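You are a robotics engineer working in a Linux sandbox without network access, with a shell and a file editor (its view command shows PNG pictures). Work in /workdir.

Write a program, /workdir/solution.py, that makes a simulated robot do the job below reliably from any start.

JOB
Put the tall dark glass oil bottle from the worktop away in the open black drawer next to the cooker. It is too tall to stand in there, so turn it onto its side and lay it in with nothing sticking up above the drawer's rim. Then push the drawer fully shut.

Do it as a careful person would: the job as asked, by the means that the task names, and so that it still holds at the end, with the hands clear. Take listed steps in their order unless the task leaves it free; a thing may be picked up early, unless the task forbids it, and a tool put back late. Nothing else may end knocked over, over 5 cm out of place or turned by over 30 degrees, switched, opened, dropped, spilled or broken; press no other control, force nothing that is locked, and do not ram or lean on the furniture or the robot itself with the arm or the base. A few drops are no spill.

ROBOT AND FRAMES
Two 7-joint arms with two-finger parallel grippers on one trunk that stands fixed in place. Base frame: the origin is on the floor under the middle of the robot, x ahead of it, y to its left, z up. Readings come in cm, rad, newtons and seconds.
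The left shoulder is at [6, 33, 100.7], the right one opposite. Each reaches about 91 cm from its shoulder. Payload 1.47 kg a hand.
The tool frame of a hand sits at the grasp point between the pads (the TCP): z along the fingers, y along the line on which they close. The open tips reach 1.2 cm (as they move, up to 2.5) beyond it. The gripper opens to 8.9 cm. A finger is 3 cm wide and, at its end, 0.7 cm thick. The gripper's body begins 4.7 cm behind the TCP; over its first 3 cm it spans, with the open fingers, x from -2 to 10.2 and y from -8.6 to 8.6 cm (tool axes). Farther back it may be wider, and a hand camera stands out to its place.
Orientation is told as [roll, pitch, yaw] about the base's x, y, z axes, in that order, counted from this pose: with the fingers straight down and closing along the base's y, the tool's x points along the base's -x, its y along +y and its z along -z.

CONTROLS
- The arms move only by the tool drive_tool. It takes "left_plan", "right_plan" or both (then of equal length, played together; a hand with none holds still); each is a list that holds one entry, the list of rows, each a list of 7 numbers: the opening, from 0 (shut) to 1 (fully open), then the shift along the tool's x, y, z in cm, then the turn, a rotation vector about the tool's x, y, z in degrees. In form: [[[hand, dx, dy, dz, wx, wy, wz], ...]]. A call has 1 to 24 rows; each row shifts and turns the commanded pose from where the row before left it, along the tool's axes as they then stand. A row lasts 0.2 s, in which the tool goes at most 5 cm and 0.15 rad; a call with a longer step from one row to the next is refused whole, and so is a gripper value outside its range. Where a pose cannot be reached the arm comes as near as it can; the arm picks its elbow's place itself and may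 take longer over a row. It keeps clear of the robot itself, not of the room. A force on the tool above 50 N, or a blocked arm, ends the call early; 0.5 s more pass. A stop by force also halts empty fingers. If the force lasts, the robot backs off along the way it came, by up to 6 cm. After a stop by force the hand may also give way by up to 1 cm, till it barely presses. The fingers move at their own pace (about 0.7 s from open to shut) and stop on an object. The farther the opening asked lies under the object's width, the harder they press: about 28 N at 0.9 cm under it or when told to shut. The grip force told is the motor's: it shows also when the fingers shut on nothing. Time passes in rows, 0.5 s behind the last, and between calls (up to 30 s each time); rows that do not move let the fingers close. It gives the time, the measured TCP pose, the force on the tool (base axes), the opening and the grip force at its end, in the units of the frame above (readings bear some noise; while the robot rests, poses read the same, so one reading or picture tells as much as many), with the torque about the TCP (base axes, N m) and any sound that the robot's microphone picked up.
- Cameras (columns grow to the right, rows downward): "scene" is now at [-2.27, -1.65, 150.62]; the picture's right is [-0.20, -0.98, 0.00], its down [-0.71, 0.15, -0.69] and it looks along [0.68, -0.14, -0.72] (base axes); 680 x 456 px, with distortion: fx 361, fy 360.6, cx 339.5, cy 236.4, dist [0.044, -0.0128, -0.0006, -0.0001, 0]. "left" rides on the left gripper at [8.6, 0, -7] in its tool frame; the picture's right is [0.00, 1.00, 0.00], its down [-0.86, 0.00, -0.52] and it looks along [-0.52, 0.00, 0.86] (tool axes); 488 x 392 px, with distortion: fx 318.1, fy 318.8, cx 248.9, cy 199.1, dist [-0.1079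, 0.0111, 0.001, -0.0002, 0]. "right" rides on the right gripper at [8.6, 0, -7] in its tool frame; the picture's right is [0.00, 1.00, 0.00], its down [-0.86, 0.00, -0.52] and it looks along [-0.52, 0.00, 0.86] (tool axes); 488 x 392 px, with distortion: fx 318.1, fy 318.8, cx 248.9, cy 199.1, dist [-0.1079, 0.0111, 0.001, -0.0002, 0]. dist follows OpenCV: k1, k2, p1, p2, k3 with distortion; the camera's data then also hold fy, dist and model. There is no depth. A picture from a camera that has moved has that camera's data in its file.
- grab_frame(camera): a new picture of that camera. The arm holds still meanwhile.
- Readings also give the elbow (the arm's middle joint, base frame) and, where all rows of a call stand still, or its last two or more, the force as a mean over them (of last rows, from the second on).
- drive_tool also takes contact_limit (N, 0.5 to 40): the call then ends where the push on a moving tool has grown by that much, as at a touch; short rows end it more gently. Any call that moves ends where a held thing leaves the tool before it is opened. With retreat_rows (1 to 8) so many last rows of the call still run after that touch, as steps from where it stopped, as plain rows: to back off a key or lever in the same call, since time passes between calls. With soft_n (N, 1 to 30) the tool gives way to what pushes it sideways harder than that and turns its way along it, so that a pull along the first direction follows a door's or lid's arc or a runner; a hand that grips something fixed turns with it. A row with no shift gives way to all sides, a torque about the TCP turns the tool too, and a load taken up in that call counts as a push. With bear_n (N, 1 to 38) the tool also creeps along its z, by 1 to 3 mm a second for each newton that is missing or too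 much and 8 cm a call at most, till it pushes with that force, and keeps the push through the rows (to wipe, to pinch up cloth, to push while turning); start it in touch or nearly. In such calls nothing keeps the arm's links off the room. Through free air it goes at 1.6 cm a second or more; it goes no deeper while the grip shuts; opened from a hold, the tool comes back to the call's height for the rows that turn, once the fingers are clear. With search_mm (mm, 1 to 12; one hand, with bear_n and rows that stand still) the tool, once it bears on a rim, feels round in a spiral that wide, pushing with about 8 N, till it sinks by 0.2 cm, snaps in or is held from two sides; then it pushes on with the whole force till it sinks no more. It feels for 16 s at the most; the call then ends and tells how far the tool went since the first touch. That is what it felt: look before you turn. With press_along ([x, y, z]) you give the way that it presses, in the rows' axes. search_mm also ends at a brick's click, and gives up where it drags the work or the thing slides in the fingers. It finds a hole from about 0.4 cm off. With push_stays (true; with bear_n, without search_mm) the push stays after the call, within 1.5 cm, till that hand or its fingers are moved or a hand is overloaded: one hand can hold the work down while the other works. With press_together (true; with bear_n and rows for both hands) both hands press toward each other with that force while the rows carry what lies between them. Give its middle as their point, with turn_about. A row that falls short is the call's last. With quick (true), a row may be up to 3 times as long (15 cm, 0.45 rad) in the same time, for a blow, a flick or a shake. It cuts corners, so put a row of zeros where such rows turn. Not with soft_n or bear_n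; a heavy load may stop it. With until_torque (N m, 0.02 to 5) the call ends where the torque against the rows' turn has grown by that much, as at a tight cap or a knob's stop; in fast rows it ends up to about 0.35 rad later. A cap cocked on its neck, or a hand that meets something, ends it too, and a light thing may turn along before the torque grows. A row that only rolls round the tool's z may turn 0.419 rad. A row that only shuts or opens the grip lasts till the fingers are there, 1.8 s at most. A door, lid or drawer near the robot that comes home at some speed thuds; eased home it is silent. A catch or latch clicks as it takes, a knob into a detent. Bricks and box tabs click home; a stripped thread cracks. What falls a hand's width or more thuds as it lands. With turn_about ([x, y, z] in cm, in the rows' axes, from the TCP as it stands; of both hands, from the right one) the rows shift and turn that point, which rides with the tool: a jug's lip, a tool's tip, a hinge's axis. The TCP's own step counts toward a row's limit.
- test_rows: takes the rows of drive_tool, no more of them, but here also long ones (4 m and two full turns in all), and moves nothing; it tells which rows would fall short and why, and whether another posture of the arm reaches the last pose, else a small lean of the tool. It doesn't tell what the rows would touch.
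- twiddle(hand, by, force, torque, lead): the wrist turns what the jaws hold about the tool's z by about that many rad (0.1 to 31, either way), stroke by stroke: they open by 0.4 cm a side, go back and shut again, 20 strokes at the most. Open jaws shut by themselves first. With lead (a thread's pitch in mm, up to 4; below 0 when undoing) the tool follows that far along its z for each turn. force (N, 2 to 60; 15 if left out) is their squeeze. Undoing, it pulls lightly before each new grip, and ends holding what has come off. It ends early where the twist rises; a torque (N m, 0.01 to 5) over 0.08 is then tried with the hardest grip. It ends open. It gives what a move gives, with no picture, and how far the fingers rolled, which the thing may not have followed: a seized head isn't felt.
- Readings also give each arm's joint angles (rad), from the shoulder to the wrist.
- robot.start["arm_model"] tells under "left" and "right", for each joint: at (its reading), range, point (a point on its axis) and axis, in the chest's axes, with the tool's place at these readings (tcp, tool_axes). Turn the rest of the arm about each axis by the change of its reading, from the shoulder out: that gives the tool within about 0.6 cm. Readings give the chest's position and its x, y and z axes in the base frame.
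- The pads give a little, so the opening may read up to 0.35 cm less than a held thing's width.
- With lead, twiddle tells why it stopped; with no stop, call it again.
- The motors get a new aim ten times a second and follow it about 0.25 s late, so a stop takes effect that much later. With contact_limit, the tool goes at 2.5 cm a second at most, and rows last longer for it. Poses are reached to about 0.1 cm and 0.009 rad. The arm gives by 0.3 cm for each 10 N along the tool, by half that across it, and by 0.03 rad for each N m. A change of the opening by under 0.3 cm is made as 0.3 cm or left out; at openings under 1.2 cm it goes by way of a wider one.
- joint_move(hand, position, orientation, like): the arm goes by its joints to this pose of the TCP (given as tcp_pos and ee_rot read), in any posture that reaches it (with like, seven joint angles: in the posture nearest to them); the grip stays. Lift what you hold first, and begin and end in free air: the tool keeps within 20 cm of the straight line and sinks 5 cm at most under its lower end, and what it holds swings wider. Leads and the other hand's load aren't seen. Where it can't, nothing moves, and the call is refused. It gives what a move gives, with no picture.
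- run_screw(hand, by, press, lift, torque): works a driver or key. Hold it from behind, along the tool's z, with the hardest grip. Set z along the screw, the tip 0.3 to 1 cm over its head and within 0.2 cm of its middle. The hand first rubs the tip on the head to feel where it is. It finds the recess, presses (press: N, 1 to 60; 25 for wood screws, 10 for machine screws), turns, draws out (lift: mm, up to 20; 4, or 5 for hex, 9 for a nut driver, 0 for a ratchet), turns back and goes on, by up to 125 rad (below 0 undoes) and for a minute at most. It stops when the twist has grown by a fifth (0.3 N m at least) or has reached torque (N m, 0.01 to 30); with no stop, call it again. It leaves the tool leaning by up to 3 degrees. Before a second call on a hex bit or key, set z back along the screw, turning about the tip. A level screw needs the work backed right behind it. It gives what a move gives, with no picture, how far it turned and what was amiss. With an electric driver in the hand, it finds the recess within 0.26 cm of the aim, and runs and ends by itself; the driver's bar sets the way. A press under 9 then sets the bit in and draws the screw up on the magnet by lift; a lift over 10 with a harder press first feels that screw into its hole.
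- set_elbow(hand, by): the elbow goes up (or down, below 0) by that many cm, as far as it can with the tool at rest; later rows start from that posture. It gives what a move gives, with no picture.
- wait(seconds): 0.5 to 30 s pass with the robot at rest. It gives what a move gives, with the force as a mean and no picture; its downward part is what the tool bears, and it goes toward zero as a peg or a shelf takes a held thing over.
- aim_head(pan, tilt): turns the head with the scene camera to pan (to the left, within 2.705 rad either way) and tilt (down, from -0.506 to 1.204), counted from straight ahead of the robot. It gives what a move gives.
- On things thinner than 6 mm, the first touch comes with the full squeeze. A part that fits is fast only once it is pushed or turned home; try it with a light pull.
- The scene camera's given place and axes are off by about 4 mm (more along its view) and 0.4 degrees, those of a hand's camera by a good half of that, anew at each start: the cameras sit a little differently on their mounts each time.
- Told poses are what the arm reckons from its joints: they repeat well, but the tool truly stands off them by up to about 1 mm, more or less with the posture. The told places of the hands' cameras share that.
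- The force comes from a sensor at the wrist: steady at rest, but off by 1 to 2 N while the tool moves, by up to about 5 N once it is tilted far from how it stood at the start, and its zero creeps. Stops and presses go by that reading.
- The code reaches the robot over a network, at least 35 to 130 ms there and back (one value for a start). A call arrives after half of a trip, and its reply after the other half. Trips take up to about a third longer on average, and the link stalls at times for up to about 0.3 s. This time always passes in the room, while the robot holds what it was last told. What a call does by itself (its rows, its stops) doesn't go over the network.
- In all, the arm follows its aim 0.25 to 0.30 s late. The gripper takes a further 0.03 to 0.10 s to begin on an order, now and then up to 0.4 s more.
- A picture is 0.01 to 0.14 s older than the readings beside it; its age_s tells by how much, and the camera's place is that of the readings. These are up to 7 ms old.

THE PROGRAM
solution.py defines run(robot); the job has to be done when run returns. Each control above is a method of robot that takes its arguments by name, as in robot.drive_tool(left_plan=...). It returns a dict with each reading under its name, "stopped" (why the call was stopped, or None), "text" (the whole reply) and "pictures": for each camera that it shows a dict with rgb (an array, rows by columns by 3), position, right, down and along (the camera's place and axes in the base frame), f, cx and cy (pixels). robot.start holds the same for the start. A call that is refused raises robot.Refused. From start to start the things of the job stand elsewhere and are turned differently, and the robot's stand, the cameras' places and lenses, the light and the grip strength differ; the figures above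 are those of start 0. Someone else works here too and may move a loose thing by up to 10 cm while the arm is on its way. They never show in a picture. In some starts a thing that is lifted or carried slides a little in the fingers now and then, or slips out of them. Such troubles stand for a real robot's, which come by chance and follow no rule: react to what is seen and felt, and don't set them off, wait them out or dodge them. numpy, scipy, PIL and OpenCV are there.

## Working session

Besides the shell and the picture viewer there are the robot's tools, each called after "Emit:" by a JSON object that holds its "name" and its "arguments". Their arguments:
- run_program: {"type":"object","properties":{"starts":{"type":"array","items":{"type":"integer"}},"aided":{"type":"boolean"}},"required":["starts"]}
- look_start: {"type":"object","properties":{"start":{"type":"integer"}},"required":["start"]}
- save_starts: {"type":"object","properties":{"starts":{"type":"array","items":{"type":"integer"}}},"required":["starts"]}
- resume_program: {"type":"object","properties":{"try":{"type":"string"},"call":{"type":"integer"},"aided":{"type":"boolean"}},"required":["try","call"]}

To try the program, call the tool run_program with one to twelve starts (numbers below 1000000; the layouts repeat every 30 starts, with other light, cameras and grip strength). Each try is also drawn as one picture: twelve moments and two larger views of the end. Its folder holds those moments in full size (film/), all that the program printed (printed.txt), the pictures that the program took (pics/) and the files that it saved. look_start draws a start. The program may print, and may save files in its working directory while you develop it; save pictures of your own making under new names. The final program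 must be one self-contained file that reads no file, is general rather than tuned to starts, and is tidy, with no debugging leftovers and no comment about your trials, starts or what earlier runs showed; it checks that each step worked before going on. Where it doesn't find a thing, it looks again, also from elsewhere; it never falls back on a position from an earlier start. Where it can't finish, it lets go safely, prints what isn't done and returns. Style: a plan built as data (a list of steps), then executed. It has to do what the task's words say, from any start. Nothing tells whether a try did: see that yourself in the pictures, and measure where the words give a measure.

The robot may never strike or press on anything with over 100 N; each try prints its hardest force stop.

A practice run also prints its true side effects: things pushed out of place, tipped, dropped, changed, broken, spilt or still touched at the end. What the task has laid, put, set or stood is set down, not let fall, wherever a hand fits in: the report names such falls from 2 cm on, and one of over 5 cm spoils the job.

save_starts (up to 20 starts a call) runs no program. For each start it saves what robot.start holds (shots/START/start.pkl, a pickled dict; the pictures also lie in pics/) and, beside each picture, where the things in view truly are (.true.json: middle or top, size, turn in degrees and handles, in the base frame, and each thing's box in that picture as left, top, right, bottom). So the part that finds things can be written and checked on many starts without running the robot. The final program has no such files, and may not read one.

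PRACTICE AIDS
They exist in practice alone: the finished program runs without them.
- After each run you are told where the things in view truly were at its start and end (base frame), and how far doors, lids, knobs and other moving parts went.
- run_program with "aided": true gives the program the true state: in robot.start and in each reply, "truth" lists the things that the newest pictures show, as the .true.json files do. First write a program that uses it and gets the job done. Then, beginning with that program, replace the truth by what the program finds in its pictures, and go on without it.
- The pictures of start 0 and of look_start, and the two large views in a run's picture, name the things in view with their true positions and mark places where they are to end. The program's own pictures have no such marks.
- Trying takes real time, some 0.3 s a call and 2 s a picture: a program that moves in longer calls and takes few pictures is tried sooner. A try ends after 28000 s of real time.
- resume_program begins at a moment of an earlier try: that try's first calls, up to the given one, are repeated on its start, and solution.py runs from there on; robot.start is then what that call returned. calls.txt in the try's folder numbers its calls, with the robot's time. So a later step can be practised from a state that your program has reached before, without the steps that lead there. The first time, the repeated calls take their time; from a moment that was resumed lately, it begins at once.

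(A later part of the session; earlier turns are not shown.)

```bash
cd /workdir/dev; cat p0_head.py; cat p3_job.py
```

```text
"""Lay the oil bottle in the open drawer beside the cooker and push the drawer shut.

Lengths are in cm and angles in rad. The kitchen frame (u, v, z) has its origin on the floor
under the middle of the shut drawer's face: u points into the cabinet, v to its left, z up.
The bottle's frame has its origin in the middle of its foot and z along its neck.
"""
from collections import namedtuple

import cv2
import numpy as np
from scipy.ndimage import map_coordinates
from scipy.optimize import minimize
from scipy.spatial.transform import Rotation

AHEAD, LEFT, UP = np.eye(3)
FINGERS_DOWN = np.diag([-1.0, 1.0, -1.0])

# The furniture.
WORKTOP_Z, WORKTOP_EDGE_U, WORKTOP_UNDERSIDE_Z = 91.4, -2.4, 86.6
COOKER_V, SINK_SIDE_V, WALL_U = -19.8, 24.5, 60.0
FRONT_TOP_Z, FRONT_THICKNESS, FRONT_HALF = 69.5, 2.0, 19.4
TAB_OUT, TAB_IN, TAB_HALF = 2.7, 1.6, 3.1
RIM_Z, FLOOR_Z, BOX_HALF, BOX_INNER_HALF, BOX_LENGTH = 59.4, 43.7, 16.1, 14.9, 51.0

# The bottle: a square body with rounded corners, a shoulder and a neck.
BOTTLE_LENGTH, BOTTLE_HALF, BODY_LENGTH = 28.8, 3.1, 18.0
OUTLINE_HALF, CORNER_RADIUS = 2.9, 1.0
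OIL_HEIGHT, BALANCE_HEIGHT, BOTTLE_WEIGHT = 18.4, 12.0, 7.8

Pose = namedtuple("Pose", "at axes")


def unit(vector):
    return np.asarray(vector, float) / np.linalg.norm(vector)


def turn(axis, angle):
    x, y, z = axis
    cross = np.array([[0, -z, y], [z, 0, -x], [-y, x, 0]])
    return np.eye(3) + np.sin(angle) * cross + (1 - np.cos(angle)) * cross @ cross


def turn_between(first, second):
    """Rotation vector, in base axes, that takes the first axes to the second."""
    return Rotation.from_matrix(second @ first.T).as_rotvec()


def bearing(vector):
    return np.arctan2(vector[1], vector[0])


def placed(pose, points):
    return pose.at + np.asarray(points, float) @ pose.axes.T


def local(pose, points):
    return (np.asarray(points, float) - pose.at) @ pose.axes


def combined(outer, inner):
    """The pose that inner, given in the frame of outer, has in the frame of the base."""
    return Pose(placed(outer, inner.at), outer.axes @ inner.axes)


def inverse(pose):
    return Pose(-pose.at @ pose.axes, pose.axes.T)


def grid(*spans):
    return np.stack(np.meshgrid(*spans, indexing="ij"), -1).reshape(-1, len(spans)).astype(float)


def ramp(value, low, high):
    return np.clip((value - low) / (high - low), 0, 1)


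def climb(score, start, steps, tries=200):
    """Local maximum of score near start, and its value."""
    start, steps = np.asarray(start, float), np.asarray(steps, float)
    simplex = np.vstack([np.zeros(len(start)), np.eye(len(start))])
    best = minimize(lambda x: -score(start + x * steps), simplex[0], method="Nelder-Mead",
                    options=dict(initial_simplex=simplex, xatol=0.02, fatol=1e-4, maxfev=tries))
    return start + best.x * steps, -best.fun


# ---------------------------------------------------------------------------------------------
# Moving

FULL_WIDTH = 8.87
HOME = np.array([-0.35, -0.45, 0.0, 2.5, 0.0, -0.3, 0.0])
IDLE_POSE = Pose(np.array([28.0, 34.0, 132.0]), FINGERS_DOWN)


def backed(pose, distance, rise=0.0):
    return Pose(pose.at - distance * pose.axes[:, 2] + rise * UP, pose.axes)


class Setback(Exception):
    """A step has not worked. The plan goes on at the step resume, or ends if there is none."""

    def __init__(self, reason, resume=None):
        super().__init__(reason)
        self.resume = resume


class Hand:
    """One arm's controls and its newest readings."""

    def __init__(self, robot, side):
        self.robot, self.side, self.reply = robot, side, robot.start
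        self.arm = Arm(robot.start, side)
        self.opening = 1.0
        self.heard = ""

    def reading(self, name):
        return np.array(self.reply[f"{self.side}_{name}"], float)

    @property
    def pose(self):
        axes = Rotation.from_euler("xyz", self.reading("ee_rot")).as_matrix() @ FINGERS_DOWN
        return Pose(self.reading("tcp_pos"), axes)

    @property
    def posture(self):
        return self.reading("joint angles")

    @property
    def width(self):
        return float(self.reading("gripper_width"))

    def is_at(self, goal, within=1.5):
        return (np.linalg.norm(self.pose.at - goal.at) < within
                and np.linalg.norm(turn_between(self.pose.axes, goal.axes)) < 0.045)

    def play(self, rows, **options):
        rows = [[self.opening, *map(float, row)] for row in rows]
        self.reply = self.robot.drive_tool(**{f"{self.side}_plan": [rows]}, **options)
        self.heard += self.reply["text"].partition("heard")[2]
        return self.reply["stopped"]

    def set_width(self, width):
        self.opening = float(np.clip(width / FULL_WIDTH, 0, 1))
        self.play([np.zeros(6)])

    def rest(self, seconds=0.5):
        """Stand still, and give the mean force on the tool."""
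        self.reply = self.robot.wait(seconds=seconds)
        return self.reading("force")

    def drive(self, poses, stride=3.0, **options):
        """Go straight through the poses. Gives why the hand stopped short, or None."""
        path = waypoints([self.pose, *poses], stride, 0.1)
        for first in range(0, len(path), 24):
            part = [self.pose, *path[first:first + 24]]
            steps = [combined(inverse(before), after) for before, after in zip(part, part[1:])]
            stopped = self.play([[*step.at, *np.degrees(Rotation.from_matrix(step.axes).as_rotvec())]
                                 for step in steps], **options)
            if stopped or not self.is_at(part[-1]):
                return stopped or "the arm fell short"
        return None

    def swing(self, posture, halvings=2):
        """Go by the joints to this posture. Tells whether the hand got there."""
        goal = self.arm.pose(posture)
        orientation = Rotation.from_matrix(goal.axes @ FINGERS_DOWN).as_euler("xyz")
        try:
            self.reply = self.robot.joint_move(hand=self.side, position=goal.at.tolist(),
                                               orientation=orientation.tolist(), like=posture.tolist())
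        except self.robot.Refused:
            stops = ((self.posture + posture) / 2, posture)
            return halvings > 0 and all(self.swing(stop, halvings - 1) for stop in stops)
        return self.is_at(goal)


class Job:
    """What is known so far, and the moves that the steps share."""

    def __init__(self, robot):
        self.robot = robot
        self.hand, self.idle = Hand(robot, "right"), Hand(robot, "left")
        self.kitchen = None
        self.bottle = None      # its pose where it stands or lies
        self.sightings = []     # the hand's views of it there
        self.held = None        # its pose in the tool frame, while it is in the fingers
        self.grasp = None       # the tool's pose where it was taken
        self.route = None

    def look(self, camera):
        return View(self.robot.grab_frame(camera=camera)["pictures"][camera], camera)

    def glance(self, pan, tilt):
        self.robot.aim_head(pan=pan, tilt=tilt)
        return self.look("scene")

    def in_kitchen(self, at, axes):
        return combined(self.kitchen.frame, Pose(np.array(at, float), axes))

    def room(self, mind_bottle=False):
        carried = hand_balls(self.hand.width)
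        centres, radii = self.idle.arm.balls(self.idle.posture[None], hand_balls(FULL_WIDTH))
        loose = np.c_[centres[0], radii]
        if self.held is not None:
            carried = np.vstack([carried, bottle_balls(self.held)])
        elif self.bottle is not None and mind_bottle:
            loose = np.vstack([loose, bottle_balls(self.bottle)])
        return Room(self.hand.arm, self.kitchen, carried, loose)

    def swing_to(self, posture):
        """Swing there directly, from above or by way of HOME, whichever is clear."""
        room, arm = self.room(mind_bottle=True), self.hand.arm
        above = arm.approach(posture[None], backed(arm.pose(posture), 4, 12), 8)[0][0]
        for stops in ([posture], [above, posture], [HOME, posture]):
            if all(room.sweep_is_clear(*leg) for leg in zip([self.hand.posture, *stops], stops)):
                note("swing", len(stops), posture)
                return all(self.hand.swing(stop) for stop in stops)
        return False

    def enter(self, routes, resume=None):
        """Take up the best of these routes whose beginning the arm can swing to."""
        for route in sorted(routes, key=lambda route: -route.merit)[:60]:
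            arrived = self.swing_to(route.posture)
            self.check_hold()
            if arrived:
                note("enter", len(routes), route.merit, route.posture)
                self.route = route
                return
        raise Setback("the arm has no clear way", resume)

    def travel(self, poses, resume=None, **options):
        if not self.room().allows(self.hand.posture, poses):
            raise Setback("the straight way is not clear", resume)
        stopped = self.hand.drive(poses, **options)
        self.check_hold()
        if stopped:
            raise Setback(stopped, resume)

    def check_hold(self):
        if self.held is not None and self.hand.width < 1.5:
            self.held = None
            raise Setback("the bottle has slipped out of the fingers", locate_bottle)

    def open_and_back_off(self):
        self.held = None
        self.hand.set_width(FULL_WIDTH)
        self.hand.drive([backed(self.hand.pose, 8)], stride=1.5)
        self.hand.drive([backed(self.hand.pose, 12)])

    def retire(self):
        """Take the empty hand back to HOME, out of the head's view of the work."""
        if abs(self.hand.posture - HOME)[[1, 3]].max() < 0.1:
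            return
        self.open_and_back_off()
        for _ in range(3):
            if self.swing_to(HOME):
                return
            self.hand.drive([backed(self.hand.pose, 0, 10)], contact_limit=10)


# ---------------------------------------------------------------------------------------------
# The steps

GRIP_HEIGHT, GRIP_PITCH = 12.5, np.radians(15)
LIFT = 4.0
HEAD_AIMS = [(-0.05, 0.72), (0.35, 0.8), (-0.5, 0.8), (0.0, 1.05), (0.9, 0.8), (-1.0, 0.8)]
STANDOFFS = (22, 14, 7)
# Ways for the bottle to lie: its turn from neck to the front and the hand's roll (degrees), and v.
LAYINGS = [(0, 0, -2), (0, 8, -3), (0, 14, -3), (25, 0, -4), (25, 8, -3), (25, 14, -3), (0, 20, -3)]
PUSH_Z, PUSH_LEAN, TIP_AHEAD = 65.5, np.radians(42), 2.7


def level_grip(heading):
    """Tool axes with the fingers along the heading, pitched down, and the camera above them."""
    return turn(UP, heading) @ turn(LEFT, GRIP_PITCH - np.pi / 2) @ FINGERS_DOWN @ turn(UP, np.pi)


def fingers_down(lean):
    """Tool axes in the kitchen frame, with the wrist leaning away from the cabinet."""
    return turn(LEFT, -lean) @ FINGERS_DOWN


def clear_view(job):
    if job.idle.drive([IDLE_POSE]) or not job.hand.swing(HOME):
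        raise Setback("the arms have not got out of the head's view", clear_view)


def locate_drawer(job):
    views = [View(picture, camera) for camera, picture in job.robot.start["pictures"].items()]
    for aim in HEAD_AIMS:
        views.append(job.glance(*aim))
        job.kitchen = find_drawer(views)
        if job.kitchen:
            note("kitchen", job.kitchen)
            return
    raise Setback("no open drawer is in sight")


def worktop_views(job):
    for aim in HEAD_AIMS[:3]:
        yield job.glance(*aim)
    for at, heading in (([-14, -32, 122], 50), ([-30, -8, 122], 20)):
        job.enter(job.room().routes([job.in_kitchen(at, level_grip(np.radians(heading)))], 0))
        yield job.look("right")


def locate_bottle(job):
    job.retire()
    job.bottle, job.sightings = None, []
    for view in worktop_views(job):
        bottle, score = find_standing(view, job.kitchen)
        note("bottle", bottle, score)
        if score > 0.6:
            job.bottle = bottle
            return
    raise Setback("no bottle stands on the worktop", inspect_bottle)


def hub(job):
    """Where the upright bottle is held over the drawer."""
    at = placed(job.kitchen.frame, [-22, -3, WORKTOP_Z + GRIP_HEIGHT + LIFT])
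    return Pose(at, level_grip(bearing(at - job.hand.arm.shoulder)))


def grasp_routes(job):
    """Ways to take the upright bottle from the side, the better the squarer to its faces."""
    room, middle = job.room(), placed(job.bottle, GRIP_HEIGHT * UP)
    outward = bearing(middle - job.hand.arm.shoulder)
    askew = (bearing(job.bottle.axes[:, 0]) - outward + np.pi / 4) % (np.pi / 2) - np.pi / 4
    headings = [(share * askew, (1 - share) * abs(askew)) for share in (1, 0.75, 0.5, 0.25, 0)]
    headings.append((askew - np.copysign(np.pi / 2, askew), 0))
    for short in (0.0, 0.8, 1.6):
        routes = []
        for heading, mismatch in headings:
            grasp = backed(Pose(middle, level_grip(outward + heading)), short)
            poses = [backed(grasp, STANDOFFS[0]), grasp, backed(grasp, 0, LIFT), hub(job)]
            routes += room.routes(poses, 1, -5 * mismatch)
        if routes:
            break
    return routes


def sight_bottle(job):
    """Fit the bottle anew with a picture from the hand. Tells whether it stands where it stood."""
    view = job.look("right")
    bottle, score = find_standing(view, job.kitchen)
    before = outline_contrast(view, job.bottle, "wood", (0.6, 1.0))
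    note("bottle", bottle, score, before)
    if max(score, before) < 0.5:
        raise Setback("the bottle is not in front of the hand", locate_bottle)
    stayed = score < before + 0.1 or np.linalg.norm(bottle.at - job.bottle.at) < 0.8
    job.sightings = [*job.sightings, view] if stayed else [view]
    job.bottle = refit_standing(job.sightings, [job.bottle, bottle] if stayed else [bottle])
    note("bottle", job.bottle, stayed)
    return stayed


def face_bottle(job):
    job.enter(grasp_routes(job))
    job.sightings = []
    sight_bottle(job)


def reach_bottle(job):
    job.enter(grasp_routes(job))
    planned, grasp = job.bottle.at, job.route.poses[1]
    try:
        for distance in STANDOFFS:
            job.travel([backed(grasp, distance)], face_bottle)
            if not sight_bottle(job):
                raise Setback("the bottle has been moved", reach_bottle)
            grasp = Pose(job.route.poses[1].at + job.bottle.at - planned, grasp.axes)
        job.travel([backed(grasp, STANDOFFS[-1] - 1), grasp], face_bottle, stride=1.0)
    except Setback:
        job.hand.drive([backed(grasp, STANDOFFS[0])], stride=2.0)
        raise
    job.grasp = job.hand.pose


def lift_bottle(job):
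    hand = job.hand
    upright = Pose(job.bottle.at, turn(UP, bearing(hand.pose.axes[:, 2])))
    oil, empty = oil_height(job.look("right"), upright), hand.rest()
    if oil is not None and abs(oil - OIL_HEIGHT) > 2.0:
        job.open_and_back_off()
        raise Setback("the bottle is not between the fingers", face_bottle)
    hand.set_width(0)
    if not 5.4 < hand.width < 8.3:
        job.open_and_back_off()
        raise Setback("the fingers have missed the bottle", face_bottle)
    job.held = combined(inverse(hand.pose), upright)
    job.travel([backed(hand.pose, 0, LIFT)], stride=1.0)
    weight = (empty - hand.rest())[2]
    note("weight", weight)
    if weight < 0.6 * BOTTLE_WEIGHT or slide_seen(job) > 2.0:
        stand_bottle_back(job)
        raise Setback("the bottle has slid down in the fingers", face_bottle)


def slide_seen(job):
    """How far the upright bottle has sunk in the fingers; its held pose is corrected by that."""
    oil = oil_height(job.look("right"), combined(job.hand.pose, job.held))
    slide = BOTTLE_LENGTH / 2 if job.hand.width < 5.4 else 0.0 if oil is None else OIL_HEIGHT - oil
    if slide > 1.0:
        job.held = combined(job.held, Pose(-slide * UP, np.eye(3)))
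    return slide


def stand_bottle_back(job):
    """Lower the upright bottle onto the worktop where it was taken, let go and draw back."""
    hand = job.hand
    if np.linalg.norm((hand.pose.at - job.grasp.at)[:2]) > 1.0:
        rise = max(0, WORKTOP_Z + 3 - combined(hand.pose, job.held).at[2])
        height = hand.pose.at[2] + rise - job.grasp.at[2]
        job.travel([backed(hand.pose, 0, rise), backed(job.grasp, 0, height)], stride=2.0)
    if not hand.drive([backed(job.grasp, 0, -2)], stride=0.3, contact_limit=5):
        raise Setback("the worktop has not taken the bottle's weight")
    job.open_and_back_off()


def carry_bottle(job):
    job.travel([hub(job)], stride=2.5)
    if slide_seen(job) > 5.0:
        stand_bottle_back(job)
        raise Setback("the bottle has slid down in the fingers", face_bottle)


def laying_routes(job):
    """Ways to lower the held bottle, on its side, between the drawer's front and the worktop."""
    room, routes = job.room(), []
    grip = combined(Pose(-BOTTLE_LENGTH / 2 * UP, np.eye(3)), inverse(job.held))
    u = 0.5 - job.kitchen.opening / 2
    for yaw, roll, v in LAYINGS:
        axes = turn(UP, np.radians(yaw)) @ turn(AHEAD, np.radians(roll)) @ lying(0, 0, np.pi).axes
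        middles = [(u - 5, v, WORKTOP_Z + 3), (u, v, FRONT_TOP_Z + 7), (u, v, FLOOR_Z + BOTTLE_HALF - 0.6)]
        poses = [combined(job.in_kitchen(middle, axes), grip) for middle in middles]
        routes += room.routes(poses, 2, -0.08 * roll - 0.02 * yaw)
    return routes


def turn_bottle(job):
    hand = job.hand
    job.enter(laying_routes(job))
    hand.rest()
    torque, bottle = hand.reading("torque"), combined(hand.pose, job.held)
    balance = hand.pose.at + 100 * np.cross(torque, UP) / BOTTLE_WEIGHT
    slide = BALANCE_HEIGHT - local(bottle, balance)[2]
    note("torque slide", slide)
    if abs(slide) > 1.5:
        job.held = combined(job.held, Pose(-slide * UP, np.eye(3)))
        job.enter(laying_routes(job))


def lay_bottle(job):
    hand = job.hand
    _, over, floor = job.route.poses
    job.travel([over, backed(floor, 0, 12)], turn_bottle, stride=2.0)
    hand.drive([backed(floor, 0, 3)], stride=0.5, contact_limit=6)
    for force in (6, 12):
        touched = hand.drive([backed(floor, 0, -2)], stride=0.3, contact_limit=force)
        note("touch", touched, hand.pose.at - floor.at)
        job.check_hold()
        if hand.pose.at[2] < floor.at[2] + 1.2:
            break
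    if not touched or hand.pose.at[2] > floor.at[2] + 3:
        job.travel([over], stride=2.0)
        raise Setback("the bottle has not come to lie on the drawer's floor", turn_bottle)
    job.bottle, job.held = combined(hand.pose, job.held), None
    hand.set_width(hand.width + 1.8)
    hand.drive([backed(hand.pose, 7)], stride=1.5)
    job.travel([backed(floor, 0, 16), backed(over, 6)], inspect_bottle)


def inspect_bottle(job):
    for u, v, z in ((-24, -4, 84), (-18, -9, 92)):
        job.enter(job.room().routes([job.in_kitchen([u, v, z], fingers_down(np.radians(-12)))], 0))
        bottle, score = find_lying(job.look("right"), job.kitchen)
        note("lying", local(job.kitchen.frame, placed(bottle, 14.4 * UP)), score)
        if score > 0.55:
            job.bottle = bottle
            return
    raise Setback("no bottle is seen to lie flat in the drawer")


def face_drawer(job):
    job.hand.set_width(0)
    room, routes = job.room(), []
    room.kitchen = job.kitchen._replace(opening=0.0)
    start = -job.kitchen.opening - TIP_AHEAD - 3.5
    for v in (-8, 8):
        for lean in np.radians([30, 15]):
            poses = [job.in_kitchen([start, v, FRONT_TOP_Z + 10], fingers_down(lean)),
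                     job.in_kitchen([start, v, PUSH_Z], fingers_down(lean)),
                     job.in_kitchen([-TIP_AHEAD - 3.5, v, PUSH_Z], fingers_down(PUSH_LEAN))]
            routes += room.routes(poses, 2, lean)
    job.enter(routes)
    job.travel([job.route.poses[1]], face_drawer, stride=2.0)


def push_drawer(job):
    hand, nearly = job.hand, job.route.poses[2]
    beyond = Pose(nearly.at + 6 * job.kitchen.frame.axes[:, 0], nearly.axes)
    hand.heard = ""
    hand.drive([nearly], stride=0.5, contact_limit=38)
    for force in (18, 38):
        stopped = hand.drive([beyond], stride=0.2, contact_limit=force)
        gap = -local(job.kitchen.frame, hand.pose.at)[0] - TIP_AHEAD
        note("home", stopped and "stop", gap, hand.heard[:10])
        if stopped and gap < 1.5 and ("click" in hand.heard or force == 38):
            job.kitchen = job.kitchen._replace(opening=0.0)
            return
    raise Setback(f"the drawer has stopped {gap:.1f} cm short")


def withdraw(job):
    hand = job.hand
    hand.drive([backed(hand.pose, 6)], stride=1.5)
    v = local(job.kitchen.frame, hand.pose.at)[1]
    job.travel([job.in_kitchen([-17, v, 84], fingers_down(np.radians(30)))], stride=2.0)
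    if not tab_is_home(job.look("right"), job.kitchen):
        job.kitchen = job.kitchen._replace(opening=10.0)
        raise Setback("the drawer does not look shut", face_drawer)
    hand.set_width(FULL_WIDTH)


def let_go_safely(job):
    """Stand the bottle back if it is still held, and take the hand away from the work."""
    if job.kitchen is None:
        return
    try:
        if job.held is not None:
            if combined(job.hand.pose, job.held).axes[2, 2] < 0.9:
                job.enter(job.room().routes([hub(job), backed(job.grasp, 0, LIFT)], 1))
            stand_bottle_back(job)
    except Setback as setback:
        print(f"The bottle could not be stood back: {setback}.")
    if job.held is None:
        job.retire()


PLAN = [
    ("clear the view", clear_view),
    ("find the open drawer", locate_drawer),
    ("find the bottle", locate_bottle),
    ("look at the bottle from near by", face_bottle),
    ("reach round the bottle", reach_bottle),
    ("grip and lift the bottle", lift_bottle),
    ("carry the bottle over the drawer", carry_bottle),
    ("turn the bottle onto its side", turn_bottle),
    ("lay the bottle in the drawer", lay_bottle),
    ("see that the bottle lies below the rim", inspect_bottle),
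    ("bring the fingers to the drawer's face", face_drawer),
    ("push the drawer shut", push_drawer),
    ("draw back and see that the drawer is shut", withdraw),
]
MOST_SETBACKS = 8


def run(robot):
    job = Job(robot)
    names, actions = zip(*PLAN)
    step, setbacks = 0, 0
    while step < len(PLAN):
        try:
            note("step", actions[step].__name__)
            actions[step](job)
            step += 1
        except Setback as setback:
            note("setback", setback)
            print(f"Could not {names[step]}: {setback}.")
            setbacks += 1
            if setback.resume is None or setbacks > MOST_SETBACKS:
                let_go_safely(job)
                print("Not done: " + "; ".join(names[step:]) + ".")
                return
            step = actions.index(setback.resume)
    print("The bottle lies in the drawer and the drawer is shut.")
```

```bash
cd /workdir/dev; cat p1_vision.py; cat p2_arm.py
```

```text
# ---------------------------------------------------------------------------------------------
# Seeing

class View:
    """A picture with its camera model, and maps of how pale, dark and wooden its pixels are."""

    def __init__(self, picture, camera):
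        self.eye = np.asarray(picture["position"], float)
        self.axes = np.array([picture["right"], picture["down"], picture["along"]], float)
        self.focal = np.array([picture["f"], picture.get("fy", picture["f"])])
        self.middle = np.array([picture["cx"], picture["cy"]])
        self.dist = picture.get("dist", [0] * 5)
        rgb = cv2.GaussianBlur(np.asarray(picture["rgb"], np.float32), (0, 0), 0.6)
        if camera != "scene":
            rows, columns = np.indices(rgb.shape[:2])
            fingers = ((rows - self.middle[1] > 0.12 * self.focal[1])
                       & (abs(columns - self.middle[0]) > 0.33 * self.focal[0]))
            rgb[fingers] = np.nan
        high, low = rgb.max(2), rgb.min(2)
        white = np.nanpercentile(high, 90)
        yellow = rgb[..., 1] - rgb[..., 2]
        self.light = ramp(high / white, 0.15, 0.65)
        self.dark = 1 - ramp(high / white, 0.25, 0.42)
        self.pale = (1 - self.dark) * (1 - ramp(1 - low / (high + 1), 0.32, 0.45))
        self.grey = ramp(low / max(np.nanpercentile(low, 90), 50), 0.2, 0.7)
        self.wood = ramp(yellow / max(np.nanpercentile(yellow, 95), 50), 0.15, 0.8)

    def project(self, points):
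        seen = (points - self.eye) @ self.axes.T
        depth = np.maximum(seen[..., 2], 1e-3)
        x, y = np.clip(seen[..., 0] / depth, -1.6, 1.6), np.clip(seen[..., 1] / depth, -1.6, 1.6)
        k1, k2, p1, p2, k3 = self.dist
        r = x * x + y * y
        gain = 1 + r * (k1 + r * (k2 + r * k3))
        bent = np.stack([x * gain + 2 * p1 * x * y + p2 * (r + 2 * x * x),
                         y * gain + p1 * (r + 2 * y * y) + 2 * p2 * x * y], -1)
        return np.where(seen[..., 2:] > 1, bent * self.focal + self.middle, -1e4)

    def read(self, name, pixels):
        """The named map at these pixels; NaN outside the picture and on the hand's fingers."""
        return map_coordinates(getattr(self, name), [pixels[..., 1], pixels[..., 0]], order=1, cval=np.nan)

    def sample(self, name, points):
        return self.read(name, self.project(points))


def known_mean(values, axis=None, fill=0.0):
    known = np.isfinite(values)
    count = known.sum(axis)
    return np.where(count > 0, np.where(known, values, 0).sum(axis) / np.maximum(count, 1), fill)


def floor_pose(x, y, yaw):
    return Pose(np.array([x, y, 0.0]), turn(UP, yaw))


def edge(first, last, bright_side, count):
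    """Points along an edge, each with the direction in which the brighter side lies."""
    return np.hstack([np.linspace(first, last, count), np.tile(bright_side, (count, 1))])


# Patches and edges of the open drawer, counted from the middle of its face.
DRAWER_PATCHES = [
    ("pale", FRONT_TOP_Z, grid([-2, -1, 0, 1], [-2, -1, 0, 1, 2])),
    ("dark", FRONT_TOP_Z, grid([1], [*range(-18, -5), *range(6, 19)])),
    ("pale", RIM_Z, grid(range(10, 32, 3), range(-13, 14, 2))),
    ("dark", RIM_Z, grid(range(8, 32, 3), [19, 21])),
    ("dark", RIM_Z, grid([-1, 1], range(-16, -4, 2))),
]
DRAWER_EDGES = np.vstack([
    edge([-TAB_OUT, -2.4, FRONT_TOP_Z], [-TAB_OUT, 2.4, FRONT_TOP_Z], [1, 0, 0], 6),
    edge([-2, TAB_HALF, FRONT_TOP_Z], [1, TAB_HALF, FRONT_TOP_Z], [0, -1, 0], 6),
    edge([-2, -TAB_HALF, FRONT_TOP_Z], [1, -TAB_HALF, FRONT_TOP_Z], [0, 1, 0], 6),
    edge([FRONT_THICKNESS, -15, FRONT_TOP_Z], [FRONT_THICKNESS, -4, FRONT_TOP_Z], [1, 0, 0], 10),
    edge([8, BOX_HALF, RIM_Z], [38, BOX_HALF, RIM_Z], [0, -1, 0], 24),
])
WORKTOP_EDGES = np.vstack([
    edge([WORKTOP_EDGE_U, -17, WORKTOP_UNDERSIDE_Z], [WORKTOP_EDGE_U, 22, WORKTOP_UNDERSIDE_Z],
         [0, 0, 1], 24),
    edge([-55, SINK_SIDE_V, WORKTOP_UNDERSIDE_Z], [-5, SINK_SIDE_V, WORKTOP_UNDERSIDE_Z],
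         [0, 0, 1], 16),
])

Kitchen = namedtuple("Kitchen", "frame opening")


def edge_contrast(views, frame, edges, reach=(0.5, 1.2)):
    steps = np.multiply.outer(reach, edges[:, 3:])
    return float(known_mean(np.array([
        view.sample("light", placed(frame, edges[:, :3] + steps))
        - view.sample("light", placed(frame, edges[:, :3] - steps)) for view in views])))


def find_drawer(views):
    """The kitchen's frame and how far the drawer stands open, or None."""
    xs, ys, margin = np.arange(-30, 150), np.arange(-110, 110), 42
    plans = {(name, z): known_mean(np.array([v.sample(name, grid(xs, ys, [z])) for v in views]), 0)
             .reshape(len(xs), len(ys)).astype(np.float32) for name, z, _ in DRAWER_PATCHES}
    inner = (len(xs) - 2 * margin, len(ys) - 2 * margin)
    match, guess = -1, None
    for yaw in np.radians(np.arange(-180, 180, 3)):
        total = np.zeros(inner, np.float32)
        for name, z, patch in DRAWER_PATCHES:
            cells = np.rint(patch @ turn(UP, yaw)[:2, :2].T).astype(int) + margin
            total += sum(plans[name, z][i:i + inner[0], j:j + inner[1]] for i, j in cells) / len(cells)
        i, j = np.unravel_index(total.argmax(), inner)
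        if total[i, j] / len(DRAWER_PATCHES) > match:
            match, guess = total[i, j] / len(DRAWER_PATCHES), (xs[i + margin], ys[j + margin], yaw)

    def shut_frame(x, y, yaw, opening):
        return floor_pose(x + opening * np.cos(yaw), y + opening * np.sin(yaw), yaw)

    def fit(guess, reach):
        return (edge_contrast(views, floor_pose(*guess[:3]), DRAWER_EDGES, reach)
                + edge_contrast(views, shut_frame(*guess), WORKTOP_EDGES, reach)) / 2

    wide = (0.7, 1.5, 3.0)
    guess = max(((*guess, opening) for opening in np.arange(15.0, 48)), key=lambda g: fit(g, wide))
    for reach in (wide, (0.5, 1.2)):
        guess, contrast = climb(lambda g: fit(g, reach), guess, [1, 1, 0.03, 1], 400)
    note("drawer", guess, match, contrast)
    if match < 0.7 or contrast < 0.25:
        return None
    return Kitchen(shut_frame(*guess), guess[3])


def body_rings():
    angles = np.radians([quarter + part for quarter in (0, 90, 180, 270) for part in (0, 30, 60, 90)])
    corners = np.repeat([[1, 1], [-1, 1], [-1, -1], [1, -1]], 4, 0) * (OUTLINE_HALF - CORNER_RADIUS)
    ring = corners + CORNER_RADIUS * np.c_[np.cos(angles), np.sin(angles)]
    return np.vstack([np.c_[ring, np.full(len(ring), z)] for z in (0.2, BODY_LENGTH)])


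BODY_RINGS = body_rings()


def outline_contrast(view, bottle, ground, reach):
    """How well the foot and the sides of the bottle's body stand out from the named ground."""
    pixels = view.project(placed(bottle, BODY_RINGS))
    if pixels.min() < -5e3:
        return 0.0
    hull = cv2.convexHull(pixels.astype(np.float32), returnPoints=False)[:, 0]
    following = np.roll(hull, -1)
    real = np.minimum(hull, following) < len(BODY_RINGS) // 2
    first, along = pixels[hull[real]], pixels[following[real]] - pixels[hull[real]]
    lengths = np.linalg.norm(along, axis=1) + 1e-6
    ends = np.cumsum(lengths)
    marks = (np.arange(120) + 0.5) / 120 * ends[-1]
    side = np.searchsorted(ends, marks)
    spots = first[side] + along[side] * (1 - (ends[side] - marks) / lengths[side])[:, None]
    outward = (along[:, ::-1] * [1, -1] / lengths[:, None])[side]
    steps = np.multiply.outer(reach, outward) * view.focal[0] / np.linalg.norm(bottle.at - view.eye)
    contrast = np.tanh(3 * (view.read(ground, spots + steps) - view.read(ground, spots - steps)))
    return float(np.nansum(contrast) / max(np.isfinite(contrast).sum(), 0.7 * contrast.size))


def standing(x, y, yaw):
    return Pose(np.array([x, y, WORKTOP_Z]), turn(UP, yaw))


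def separate_peaks(guesses, scores, count, apart):
    peaks = []
    scores = scores.copy()
    for _ in range(count):
        peaks.append(guesses[scores.argmax()])
        scores[np.linalg.norm(guesses[:, :2] - peaks[-1][:2], axis=1) < apart] = -np.inf
    return peaks


def find_standing(view, kitchen):
    """The best fit of an upright bottle on the worktop, and how well it fits."""
    feet = placed(kitchen.frame, grid(np.arange(-1, 50, 0.8), np.arange(COOKER_V, 55, 0.8), [WORKTOP_Z]))
    ahead = (feet - view.eye) * [1, 1, 0]
    ahead /= np.linalg.norm(ahead, axis=1, keepdims=True)
    axes = np.stack([ahead, np.cross(UP, ahead), np.broadcast_to(UP, ahead.shape)], 1)

    def wood(points, fill):
        return np.nan_to_num(view.sample("wood", feet[:, None] + points @ axes), nan=fill).mean(1)

    heights = np.arange(1, 18, 2)
    scores = (wood(grid([0], [-5, 5], heights), 0.4) + 0.4 * wood(grid([-6], [-2, 0, 2], [0]), 0.4)
              - 1.4 * wood(np.vstack([grid([0], [-2.2, 0, 2.2], heights), grid([-2.5], [-1, 1], [0.5, 1])]), 0.6))
    fits = []
    for foot in separate_peaks(feet, scores, 3, 4.0):
        fits += [climb(lambda g: outline_contrast(view, standing(*g), "wood", (0.4, 1.0)),
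                       [*foot[:2], yaw], [0.8, 0.8, 0.25], 70) for yaw in np.radians([0, 30, 60])]
    fits.sort(key=lambda fit: -fit[1])
    guess, _ = max((climb(lambda g: outline_contrast(view, standing(*g), "wood", (0.12, 0.25, 0.5)),
                          fit[0], [0.3, 0.3, 0.1]) for fit in fits[:3]), key=lambda fit: fit[1])
    return standing(*guess), outline_contrast(view, standing(*guess), "wood", (0.6, 1.0))


def refit_standing(views, guesses):
    """The upright bottle that fits all these views best, searched for near the guesses."""
    def fit(guess):
        return np.mean([outline_contrast(view, standing(*guess), "wood", (0.12, 0.25, 0.5)) for view in views])

    fits = [climb(fit, [*guess.at[:2], bearing(guess.axes[:, 0])], [0.3, 0.3, 0.1]) for guess in guesses]
    return standing(*max(fits, key=lambda fit: fit[1])[0])


def lying(x, y, yaw):
    """A bottle on the drawer's floor with its middle at x, y and its neck towards yaw."""
    axes = turn(UP, yaw) @ turn(LEFT, np.pi / 2)
    return Pose(np.array([x, y, FLOOR_Z + BOTTLE_HALF]) - BOTTLE_LENGTH / 2 * axes[:, 2], axes)


def find_lying(view, kitchen):
    """The best fit of a bottle that lies flat in the open drawer, and how well it fits."""
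    middles = placed(kitchen.frame, grid(np.arange(5 - kitchen.opening, 2), np.arange(-12, 13), [0]))
    guesses = np.vstack([np.c_[middles[:, :2], np.full(len(middles), yaw)]
                         for yaw in np.radians(np.arange(0, 360, 6))])
    inside = np.vstack([grid([0], [-2.2, 2.2], np.arange(1, 19, 2)), grid([0], [0], np.arange(14, 28, 2))])
    outside = np.vstack([grid([0], [-5, 5], np.arange(1, 28, 3)), grid([0], [-2, 0, 2], [-3])])

    def grey(points, yaw, fill):
        spots = middles[:, None] + placed(lying(0, 0, yaw), points)
        return np.nan_to_num(view.sample("grey", spots), nan=fill).mean(1)

    scores = np.concatenate([grey(outside, yaw, 0.4) - grey(inside, yaw, 0.6) for yaw in np.unique(guesses[:, 2])])
    guess, score = max((climb(lambda g: outline_contrast(view, lying(*g), "grey", (0.25, 0.5)), peak, [0.7, 0.7, 0.06])
                        for peak in separate_peaks(guesses, scores, 4, 2.0)), key=lambda fit: fit[1])
    return lying(*guess), score


def oil_height(view, bottle):
    """Height of the oil's far edge above the foot of this upright bottle, seen from close by.

    The bottle's x axis has to point away from the camera. None if no such edge shows.
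    """
    heights = np.arange(8, 23, 0.1)
    strip = placed(bottle, grid([BOTTLE_HALF - 0.5], np.linspace(-1.2, 1.2, 9), heights))
    wood = known_mean(view.sample("wood", strip).reshape(9, -1), 0, np.nan)
    steps = [known_mean(wood[i:i + 6]) - known_mean(wood[i - 20:i], fill=1.0) for i in range(20, len(heights))]
    note("oil", heights[20 + np.argmax(steps)], max(steps))
    return heights[20 + np.argmax(steps)] if max(steps) > 0.3 else None


def tab_is_home(view, kitchen):
    """Whether the drawer's pale tab shows against the cabinet, with nothing pale in front of it."""
    spans = np.arange(-12, 1, 0.25)
    strip = placed(kitchen.frame, grid(spans, [-1.5, 0, 1.5], [FRONT_TOP_Z]))
    pale = known_mean(view.sample("light", strip).reshape(-1, 3), 1) > 0.6
    note("tab", spans[pale])
    return pale.any() and spans[pale].min() > -TAB_OUT - 4.0


# ---------------------------------------------------------------------------------------------
# Choosing postures

# Balls that cover the arm, as (link, x, y, z, radius) from the shoulder with all joints at zero.
LINK_BALLS = np.array([
    [2, 0, 0, 14, 4.8], [2, 0, 0, 21, 4.8], [2, 4, 2.5, 28.5, 5.0],
    [3, 5.2, -5.5, 29.3, 5.2], [3, 1.5, -5.5, 34, 5.0], [3, -2, -5.5, 38.5, 5.2],
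    [3, -2.5, 0, 39, 5.0], [3, -2.5, 0, 45, 4.8],
    [4, -2.5, 0, 50, 4.8], [4, -2.5, -4, 56.5, 4.2], [4, -2.5, -4.5, 63.5, 4.6],
    [5, -2.5, 1.5, 63.5, 4.6], [5, -10.1, 1, 62.5, 4.8], [5, -10.1, 0, 69, 4.5],
])
JOINT_SEEDS = np.array([[-0.7 * swivel, 0.7, swivel, 1.3, twist, bend, -twist]
                        for swivel in (-1.0, -0.5, 0.0, 0.5, 1.0)
                        for twist in (-1.5, 0.0, 1.5) for bend in (-0.5, 0.9)])
ROLLING_JOINTS = [0, 2, 4, 6]
LEAST_ELBOW_BEND = 0.45
TRUNK_PLATE = np.array([[[-20, -52, 70], [16, 52, 74.5]]])


def hand_balls(width):
    """Balls that cover the gripper at this opening and its camera, in the tool frame."""
    return np.array([[0, 0, -13, 4.5], [9.4, 0, -8.2, 2.2], [6, 0, -11, 2.0]]
                    + [ball for side in (-1, 1) for ball in (
                        [0, 1.5 * side, -8.5, 3.8], [0, (width / 2 + 2.4) * side, -5, 1.9],
                        [0, (width / 2 + 0.4) * side, 0.3, 1.5])])


def bottle_balls(bottle):
    heights, radii = [3, 7, 11, 15, 19, 23, 27], [3.8, 3.6, 3.6, 3.6, 3.6, 2.2, 2.0]
    return np.c_[placed(bottle, np.outer(heights, UP)), radii]


def furniture(opening):
    """Boxes, by two corners in the kitchen frame, that the arm has to keep off."""
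    face = -opening
    return np.array([
        [[WORKTOP_EDGE_U, COOKER_V, WORKTOP_UNDERSIDE_Z - 2], [WALL_U, 200, WORKTOP_Z]],
        [[0, -200, FRONT_TOP_Z], [WALL_U, 200, WORKTOP_Z]],
        [[-200, SINK_SIDE_V, 0], [0, 90, WORKTOP_Z]],
        [[WALL_U, -200, 0], [WALL_U + 20, 200, 250]],
        [[-7.7, -120, 0], [WALL_U, COOKER_V, 92.5]],
        [[-1, -120, 90], [WALL_U, COOKER_V - 1, 95.5]],
        [[-10, -120, 78], [0, COOKER_V - 6, 86]],
        [[-13.5, -120, 67.5], [0, COOKER_V - 3, 72]],
        [[face, -FRONT_HALF, 40], [face + FRONT_THICKNESS, FRONT_HALF, FRONT_TOP_Z]],
        [[face - TAB_OUT, -TAB_HALF, FRONT_TOP_Z - 1.5], [face + 1, TAB_HALF, FRONT_TOP_Z]],
        [[face + 1, -BOX_HALF, 41], [face + BOX_LENGTH, -BOX_INNER_HALF, RIM_Z]],
        [[face + 1, BOX_INNER_HALF, 41], [face + BOX_LENGTH, BOX_HALF, RIM_Z]],
    ])


def box_gaps(centres, boxes):
    outside = np.maximum(boxes[:, 0] - centres[..., None, :], centres[..., None, :] - boxes[:, 1])
    return (np.linalg.norm(np.maximum(outside, 0), axis=-1) + np.minimum(outside.max(-1), 0)).min(-1)


def waypoints(poses, stride, swing):
    """Even steps from the first pose through the others, straight from one to the next."""
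    path = []
    for first, second in zip(poses, poses[1:]):
        shift, rotation = second.at - first.at, turn_between(first.axes, second.axes)
        count = max(1, int(np.ceil(max(np.linalg.norm(shift) / stride, np.linalg.norm(rotation) / swing))))
        path += [Pose(first.at + part * shift, Rotation.from_rotvec(part * rotation).as_matrix() @ first.axes)
                 for part in np.arange(1, count + 1) / count]
    return path


class Arm:
    """Kinematics of one arm. Postures come in batches, one to a row."""

    def __init__(self, start, hand):
        model = start["arm_model"][hand]
        chest = Pose(np.array(start["chest position"]), np.array(start["chest axes"]).T)
        self.reading = np.array(model["at"])
        self.low, self.high = np.array(model["range"]).T
        self.low[3] = LEAST_ELBOW_BEND
        self.points = placed(chest, model["point"])
        self.axes = np.array([chest.axes @ unit(axis) for axis in model["axis"]])
        self.tool = Pose(placed(chest, model["tcp"]),
                         Rotation.from_matrix(chest.axes @ np.array(model["tool_axes"]).T).as_matrix())
        self.shoulder = self.points[0]
        self.links = LINK_BALLS[:, 0].astype(int)
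        turns, shifts = self.frames(np.zeros((1, 7)))
        upright = self.shoulder + LINK_BALLS[:, 1:4] @ chest.axes.T
        self.centres = np.einsum("bji,bj->bi", turns[0, self.links], upright - shifts[0, self.links])

    def frames(self, postures):
        turns = np.tile(np.eye(3), (len(postures), 8, 1, 1))
        shifts = np.zeros((len(postures), 8, 3))
        for joint, (point, axis) in enumerate(zip(self.points, self.axes)):
            own = Rotation.from_rotvec(np.outer(postures[:, joint] - self.reading[joint], axis)).as_matrix()
            turns[:, joint + 1] = turns[:, joint] @ own
            shifts[:, joint + 1] = shifts[:, joint] + (turns[:, joint] - turns[:, joint + 1]) @ point
        return turns[:, 1:], shifts[:, 1:]

    def pose(self, posture):
        turns, shifts = self.frames(np.array([posture]))
        return Pose(turns[0, 6] @ self.tool.at + shifts[0, 6], turns[0, 6] @ self.tool.axes)

    def approach(self, postures, goal, rounds):
        """The least joint motion towards the goal, as rows make it, and the error that is left."""
        lever = 30.0
        for done in range(rounds + 1):
            turns, shifts = self.frames(postures)
            tcp = turns[:, 6] @ self.tool.at + shifts[:, 6]
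            twist = Rotation.from_matrix(goal.axes @ (turns[:, 6] @ self.tool.axes).transpose(0, 2, 1))
            error = np.hstack([(goal.at - tcp) / lever, twist.as_rotvec()])
            if done == rounds:
                return postures, lever * np.linalg.norm(error, axis=1)
            axes = np.einsum("njab,jb->nja", turns, self.axes)
            points = np.einsum("njab,jb->nja", turns, self.points) + shifts
            columns = np.concatenate([np.cross(axes, tcp[:, None] - points) / lever, axes], 2)
            normal = columns.transpose(0, 2, 1) @ columns + 3e-4 * np.eye(6)
            step = (columns @ np.linalg.solve(normal, error[..., None]))[..., 0]
            postures = postures + step / np.maximum(1, abs(step).max(1, keepdims=True) / 0.3)

    def solutions(self, goal):
        seeds = JOINT_SEEDS + np.eye(7)[0] * bearing(goal.at - self.shoulder)
        postures, error = self.approach(seeds, goal, 30)
        postures[:, ROLLING_JOINTS] = (postures[:, ROLLING_JOINTS] + np.pi) % (2 * np.pi) - np.pi
        postures = postures[error < 0.05]
        return postures[np.unique(np.rint(postures / 0.15), axis=0, return_index=True)[1]]

    def balls(self, postures, carried):
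        """Centres and radii of the balls round the links and of those that ride with the tool."""
        turns, shifts = self.frames(postures)
        links = np.r_[self.links, np.full(len(carried), 6)]
        centres = np.vstack([self.centres, placed(self.tool, carried[:, :3])])
        return (np.einsum("nbij,bj->nbi", turns[:, links], centres) + shifts[:, links],
                np.r_[LINK_BALLS[:, 4], carried[:, 3]])


Route = namedtuple("Route", "merit posture poses")


class Room:
    """What one arm has to keep off, and the postures in which it does."""

    def __init__(self, arm, kitchen, carried, loose):
        self.arm, self.kitchen, self.carried, self.loose = arm, kitchen, carried, loose

    def clearance(self, postures):
        centres, radii = self.arm.balls(postures, self.carried)
        gaps = np.minimum(box_gaps(local(self.kitchen.frame, centres), furniture(self.kitchen.opening)),
                          box_gaps(centres, TRUNK_PLATE))
        apart = np.linalg.norm(centres[:, :, None] - self.loose[:, :3], axis=-1) - self.loose[:, 3]
        return (np.minimum(gaps, apart.min(-1)) - radii).min(1)

    def sweep_is_clear(self, first, second):
        gaps = self.clearance(np.linspace(first, second, 40))
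        return gaps.min() >= min(3.0, gaps[0] - 0.3, gaps[-1] - 0.3)

    def trace(self, postures, poses):
        """The postures that rows pass through along these poses, and which of them keep up."""
        stages, kept_up = [postures], np.ones(len(postures), bool)
        for pose in waypoints(poses, 1.5, 0.08):
            postures, error = self.arm.approach(postures, pose, 2)
            stages.append(postures)
            kept_up &= error < 0.15
        return np.array(stages), kept_up

    def merits(self, stages):
        """How roomy, smooth and upright each course is; minus infinity where it will not do."""
        gap = self.clearance(stages.reshape(-1, 7)).reshape(stages.shape[:2]).min(0)
        slack = np.minimum(stages - self.arm.low, self.arm.high - stages).min((0, 2))
        jerk = abs(np.diff(stages, axis=0, prepend=stages[:1])).max((0, 2))
        askew = abs(stages[..., [2, 4, 6]]).mean(0) @ [0.8, 0.3, 0.15]
        merit = np.minimum(gap, 4) + 3 * np.minimum(slack, 0.5) - 6 * jerk - askew
        return np.where((slack > 0.12) & (gap > 0.5) & (jerk < 0.45), merit, -np.inf)

    def allows(self, posture, poses):
        """Whether rows lead from this posture through the poses without bringing anything to touch."""
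        stages, kept_up = self.trace(np.array([posture]), [self.arm.pose(posture), *poses])
        gaps = self.clearance(stages[:, 0])
        in_range = ((stages > self.arm.low) & (stages < self.arm.high)).all()
        return kept_up[0] and in_range and gaps.min() > min(0, gaps[0] - 0.3)

    def routes(self, poses, hardest, bonus=0.0):
        """Postures at the first pose from which rows lead through all the others.

        They are solved for at poses[hardest] and traced from there to both ends.
        """
        postures = self.arm.solutions(poses[hardest])
        if not len(postures):
            return []
        before, kept_up = self.trace(postures, poses[hardest::-1])
        after, keeps_up = self.trace(postures, poses[hardest:])
        merits = self.merits(np.concatenate([before[::-1], after]))
        return [Route(merit + bonus, posture, poses)
                for merit, posture, good in zip(merits, before[-1], kept_up & keeps_up)
                if good and np.isfinite(merit)]
```

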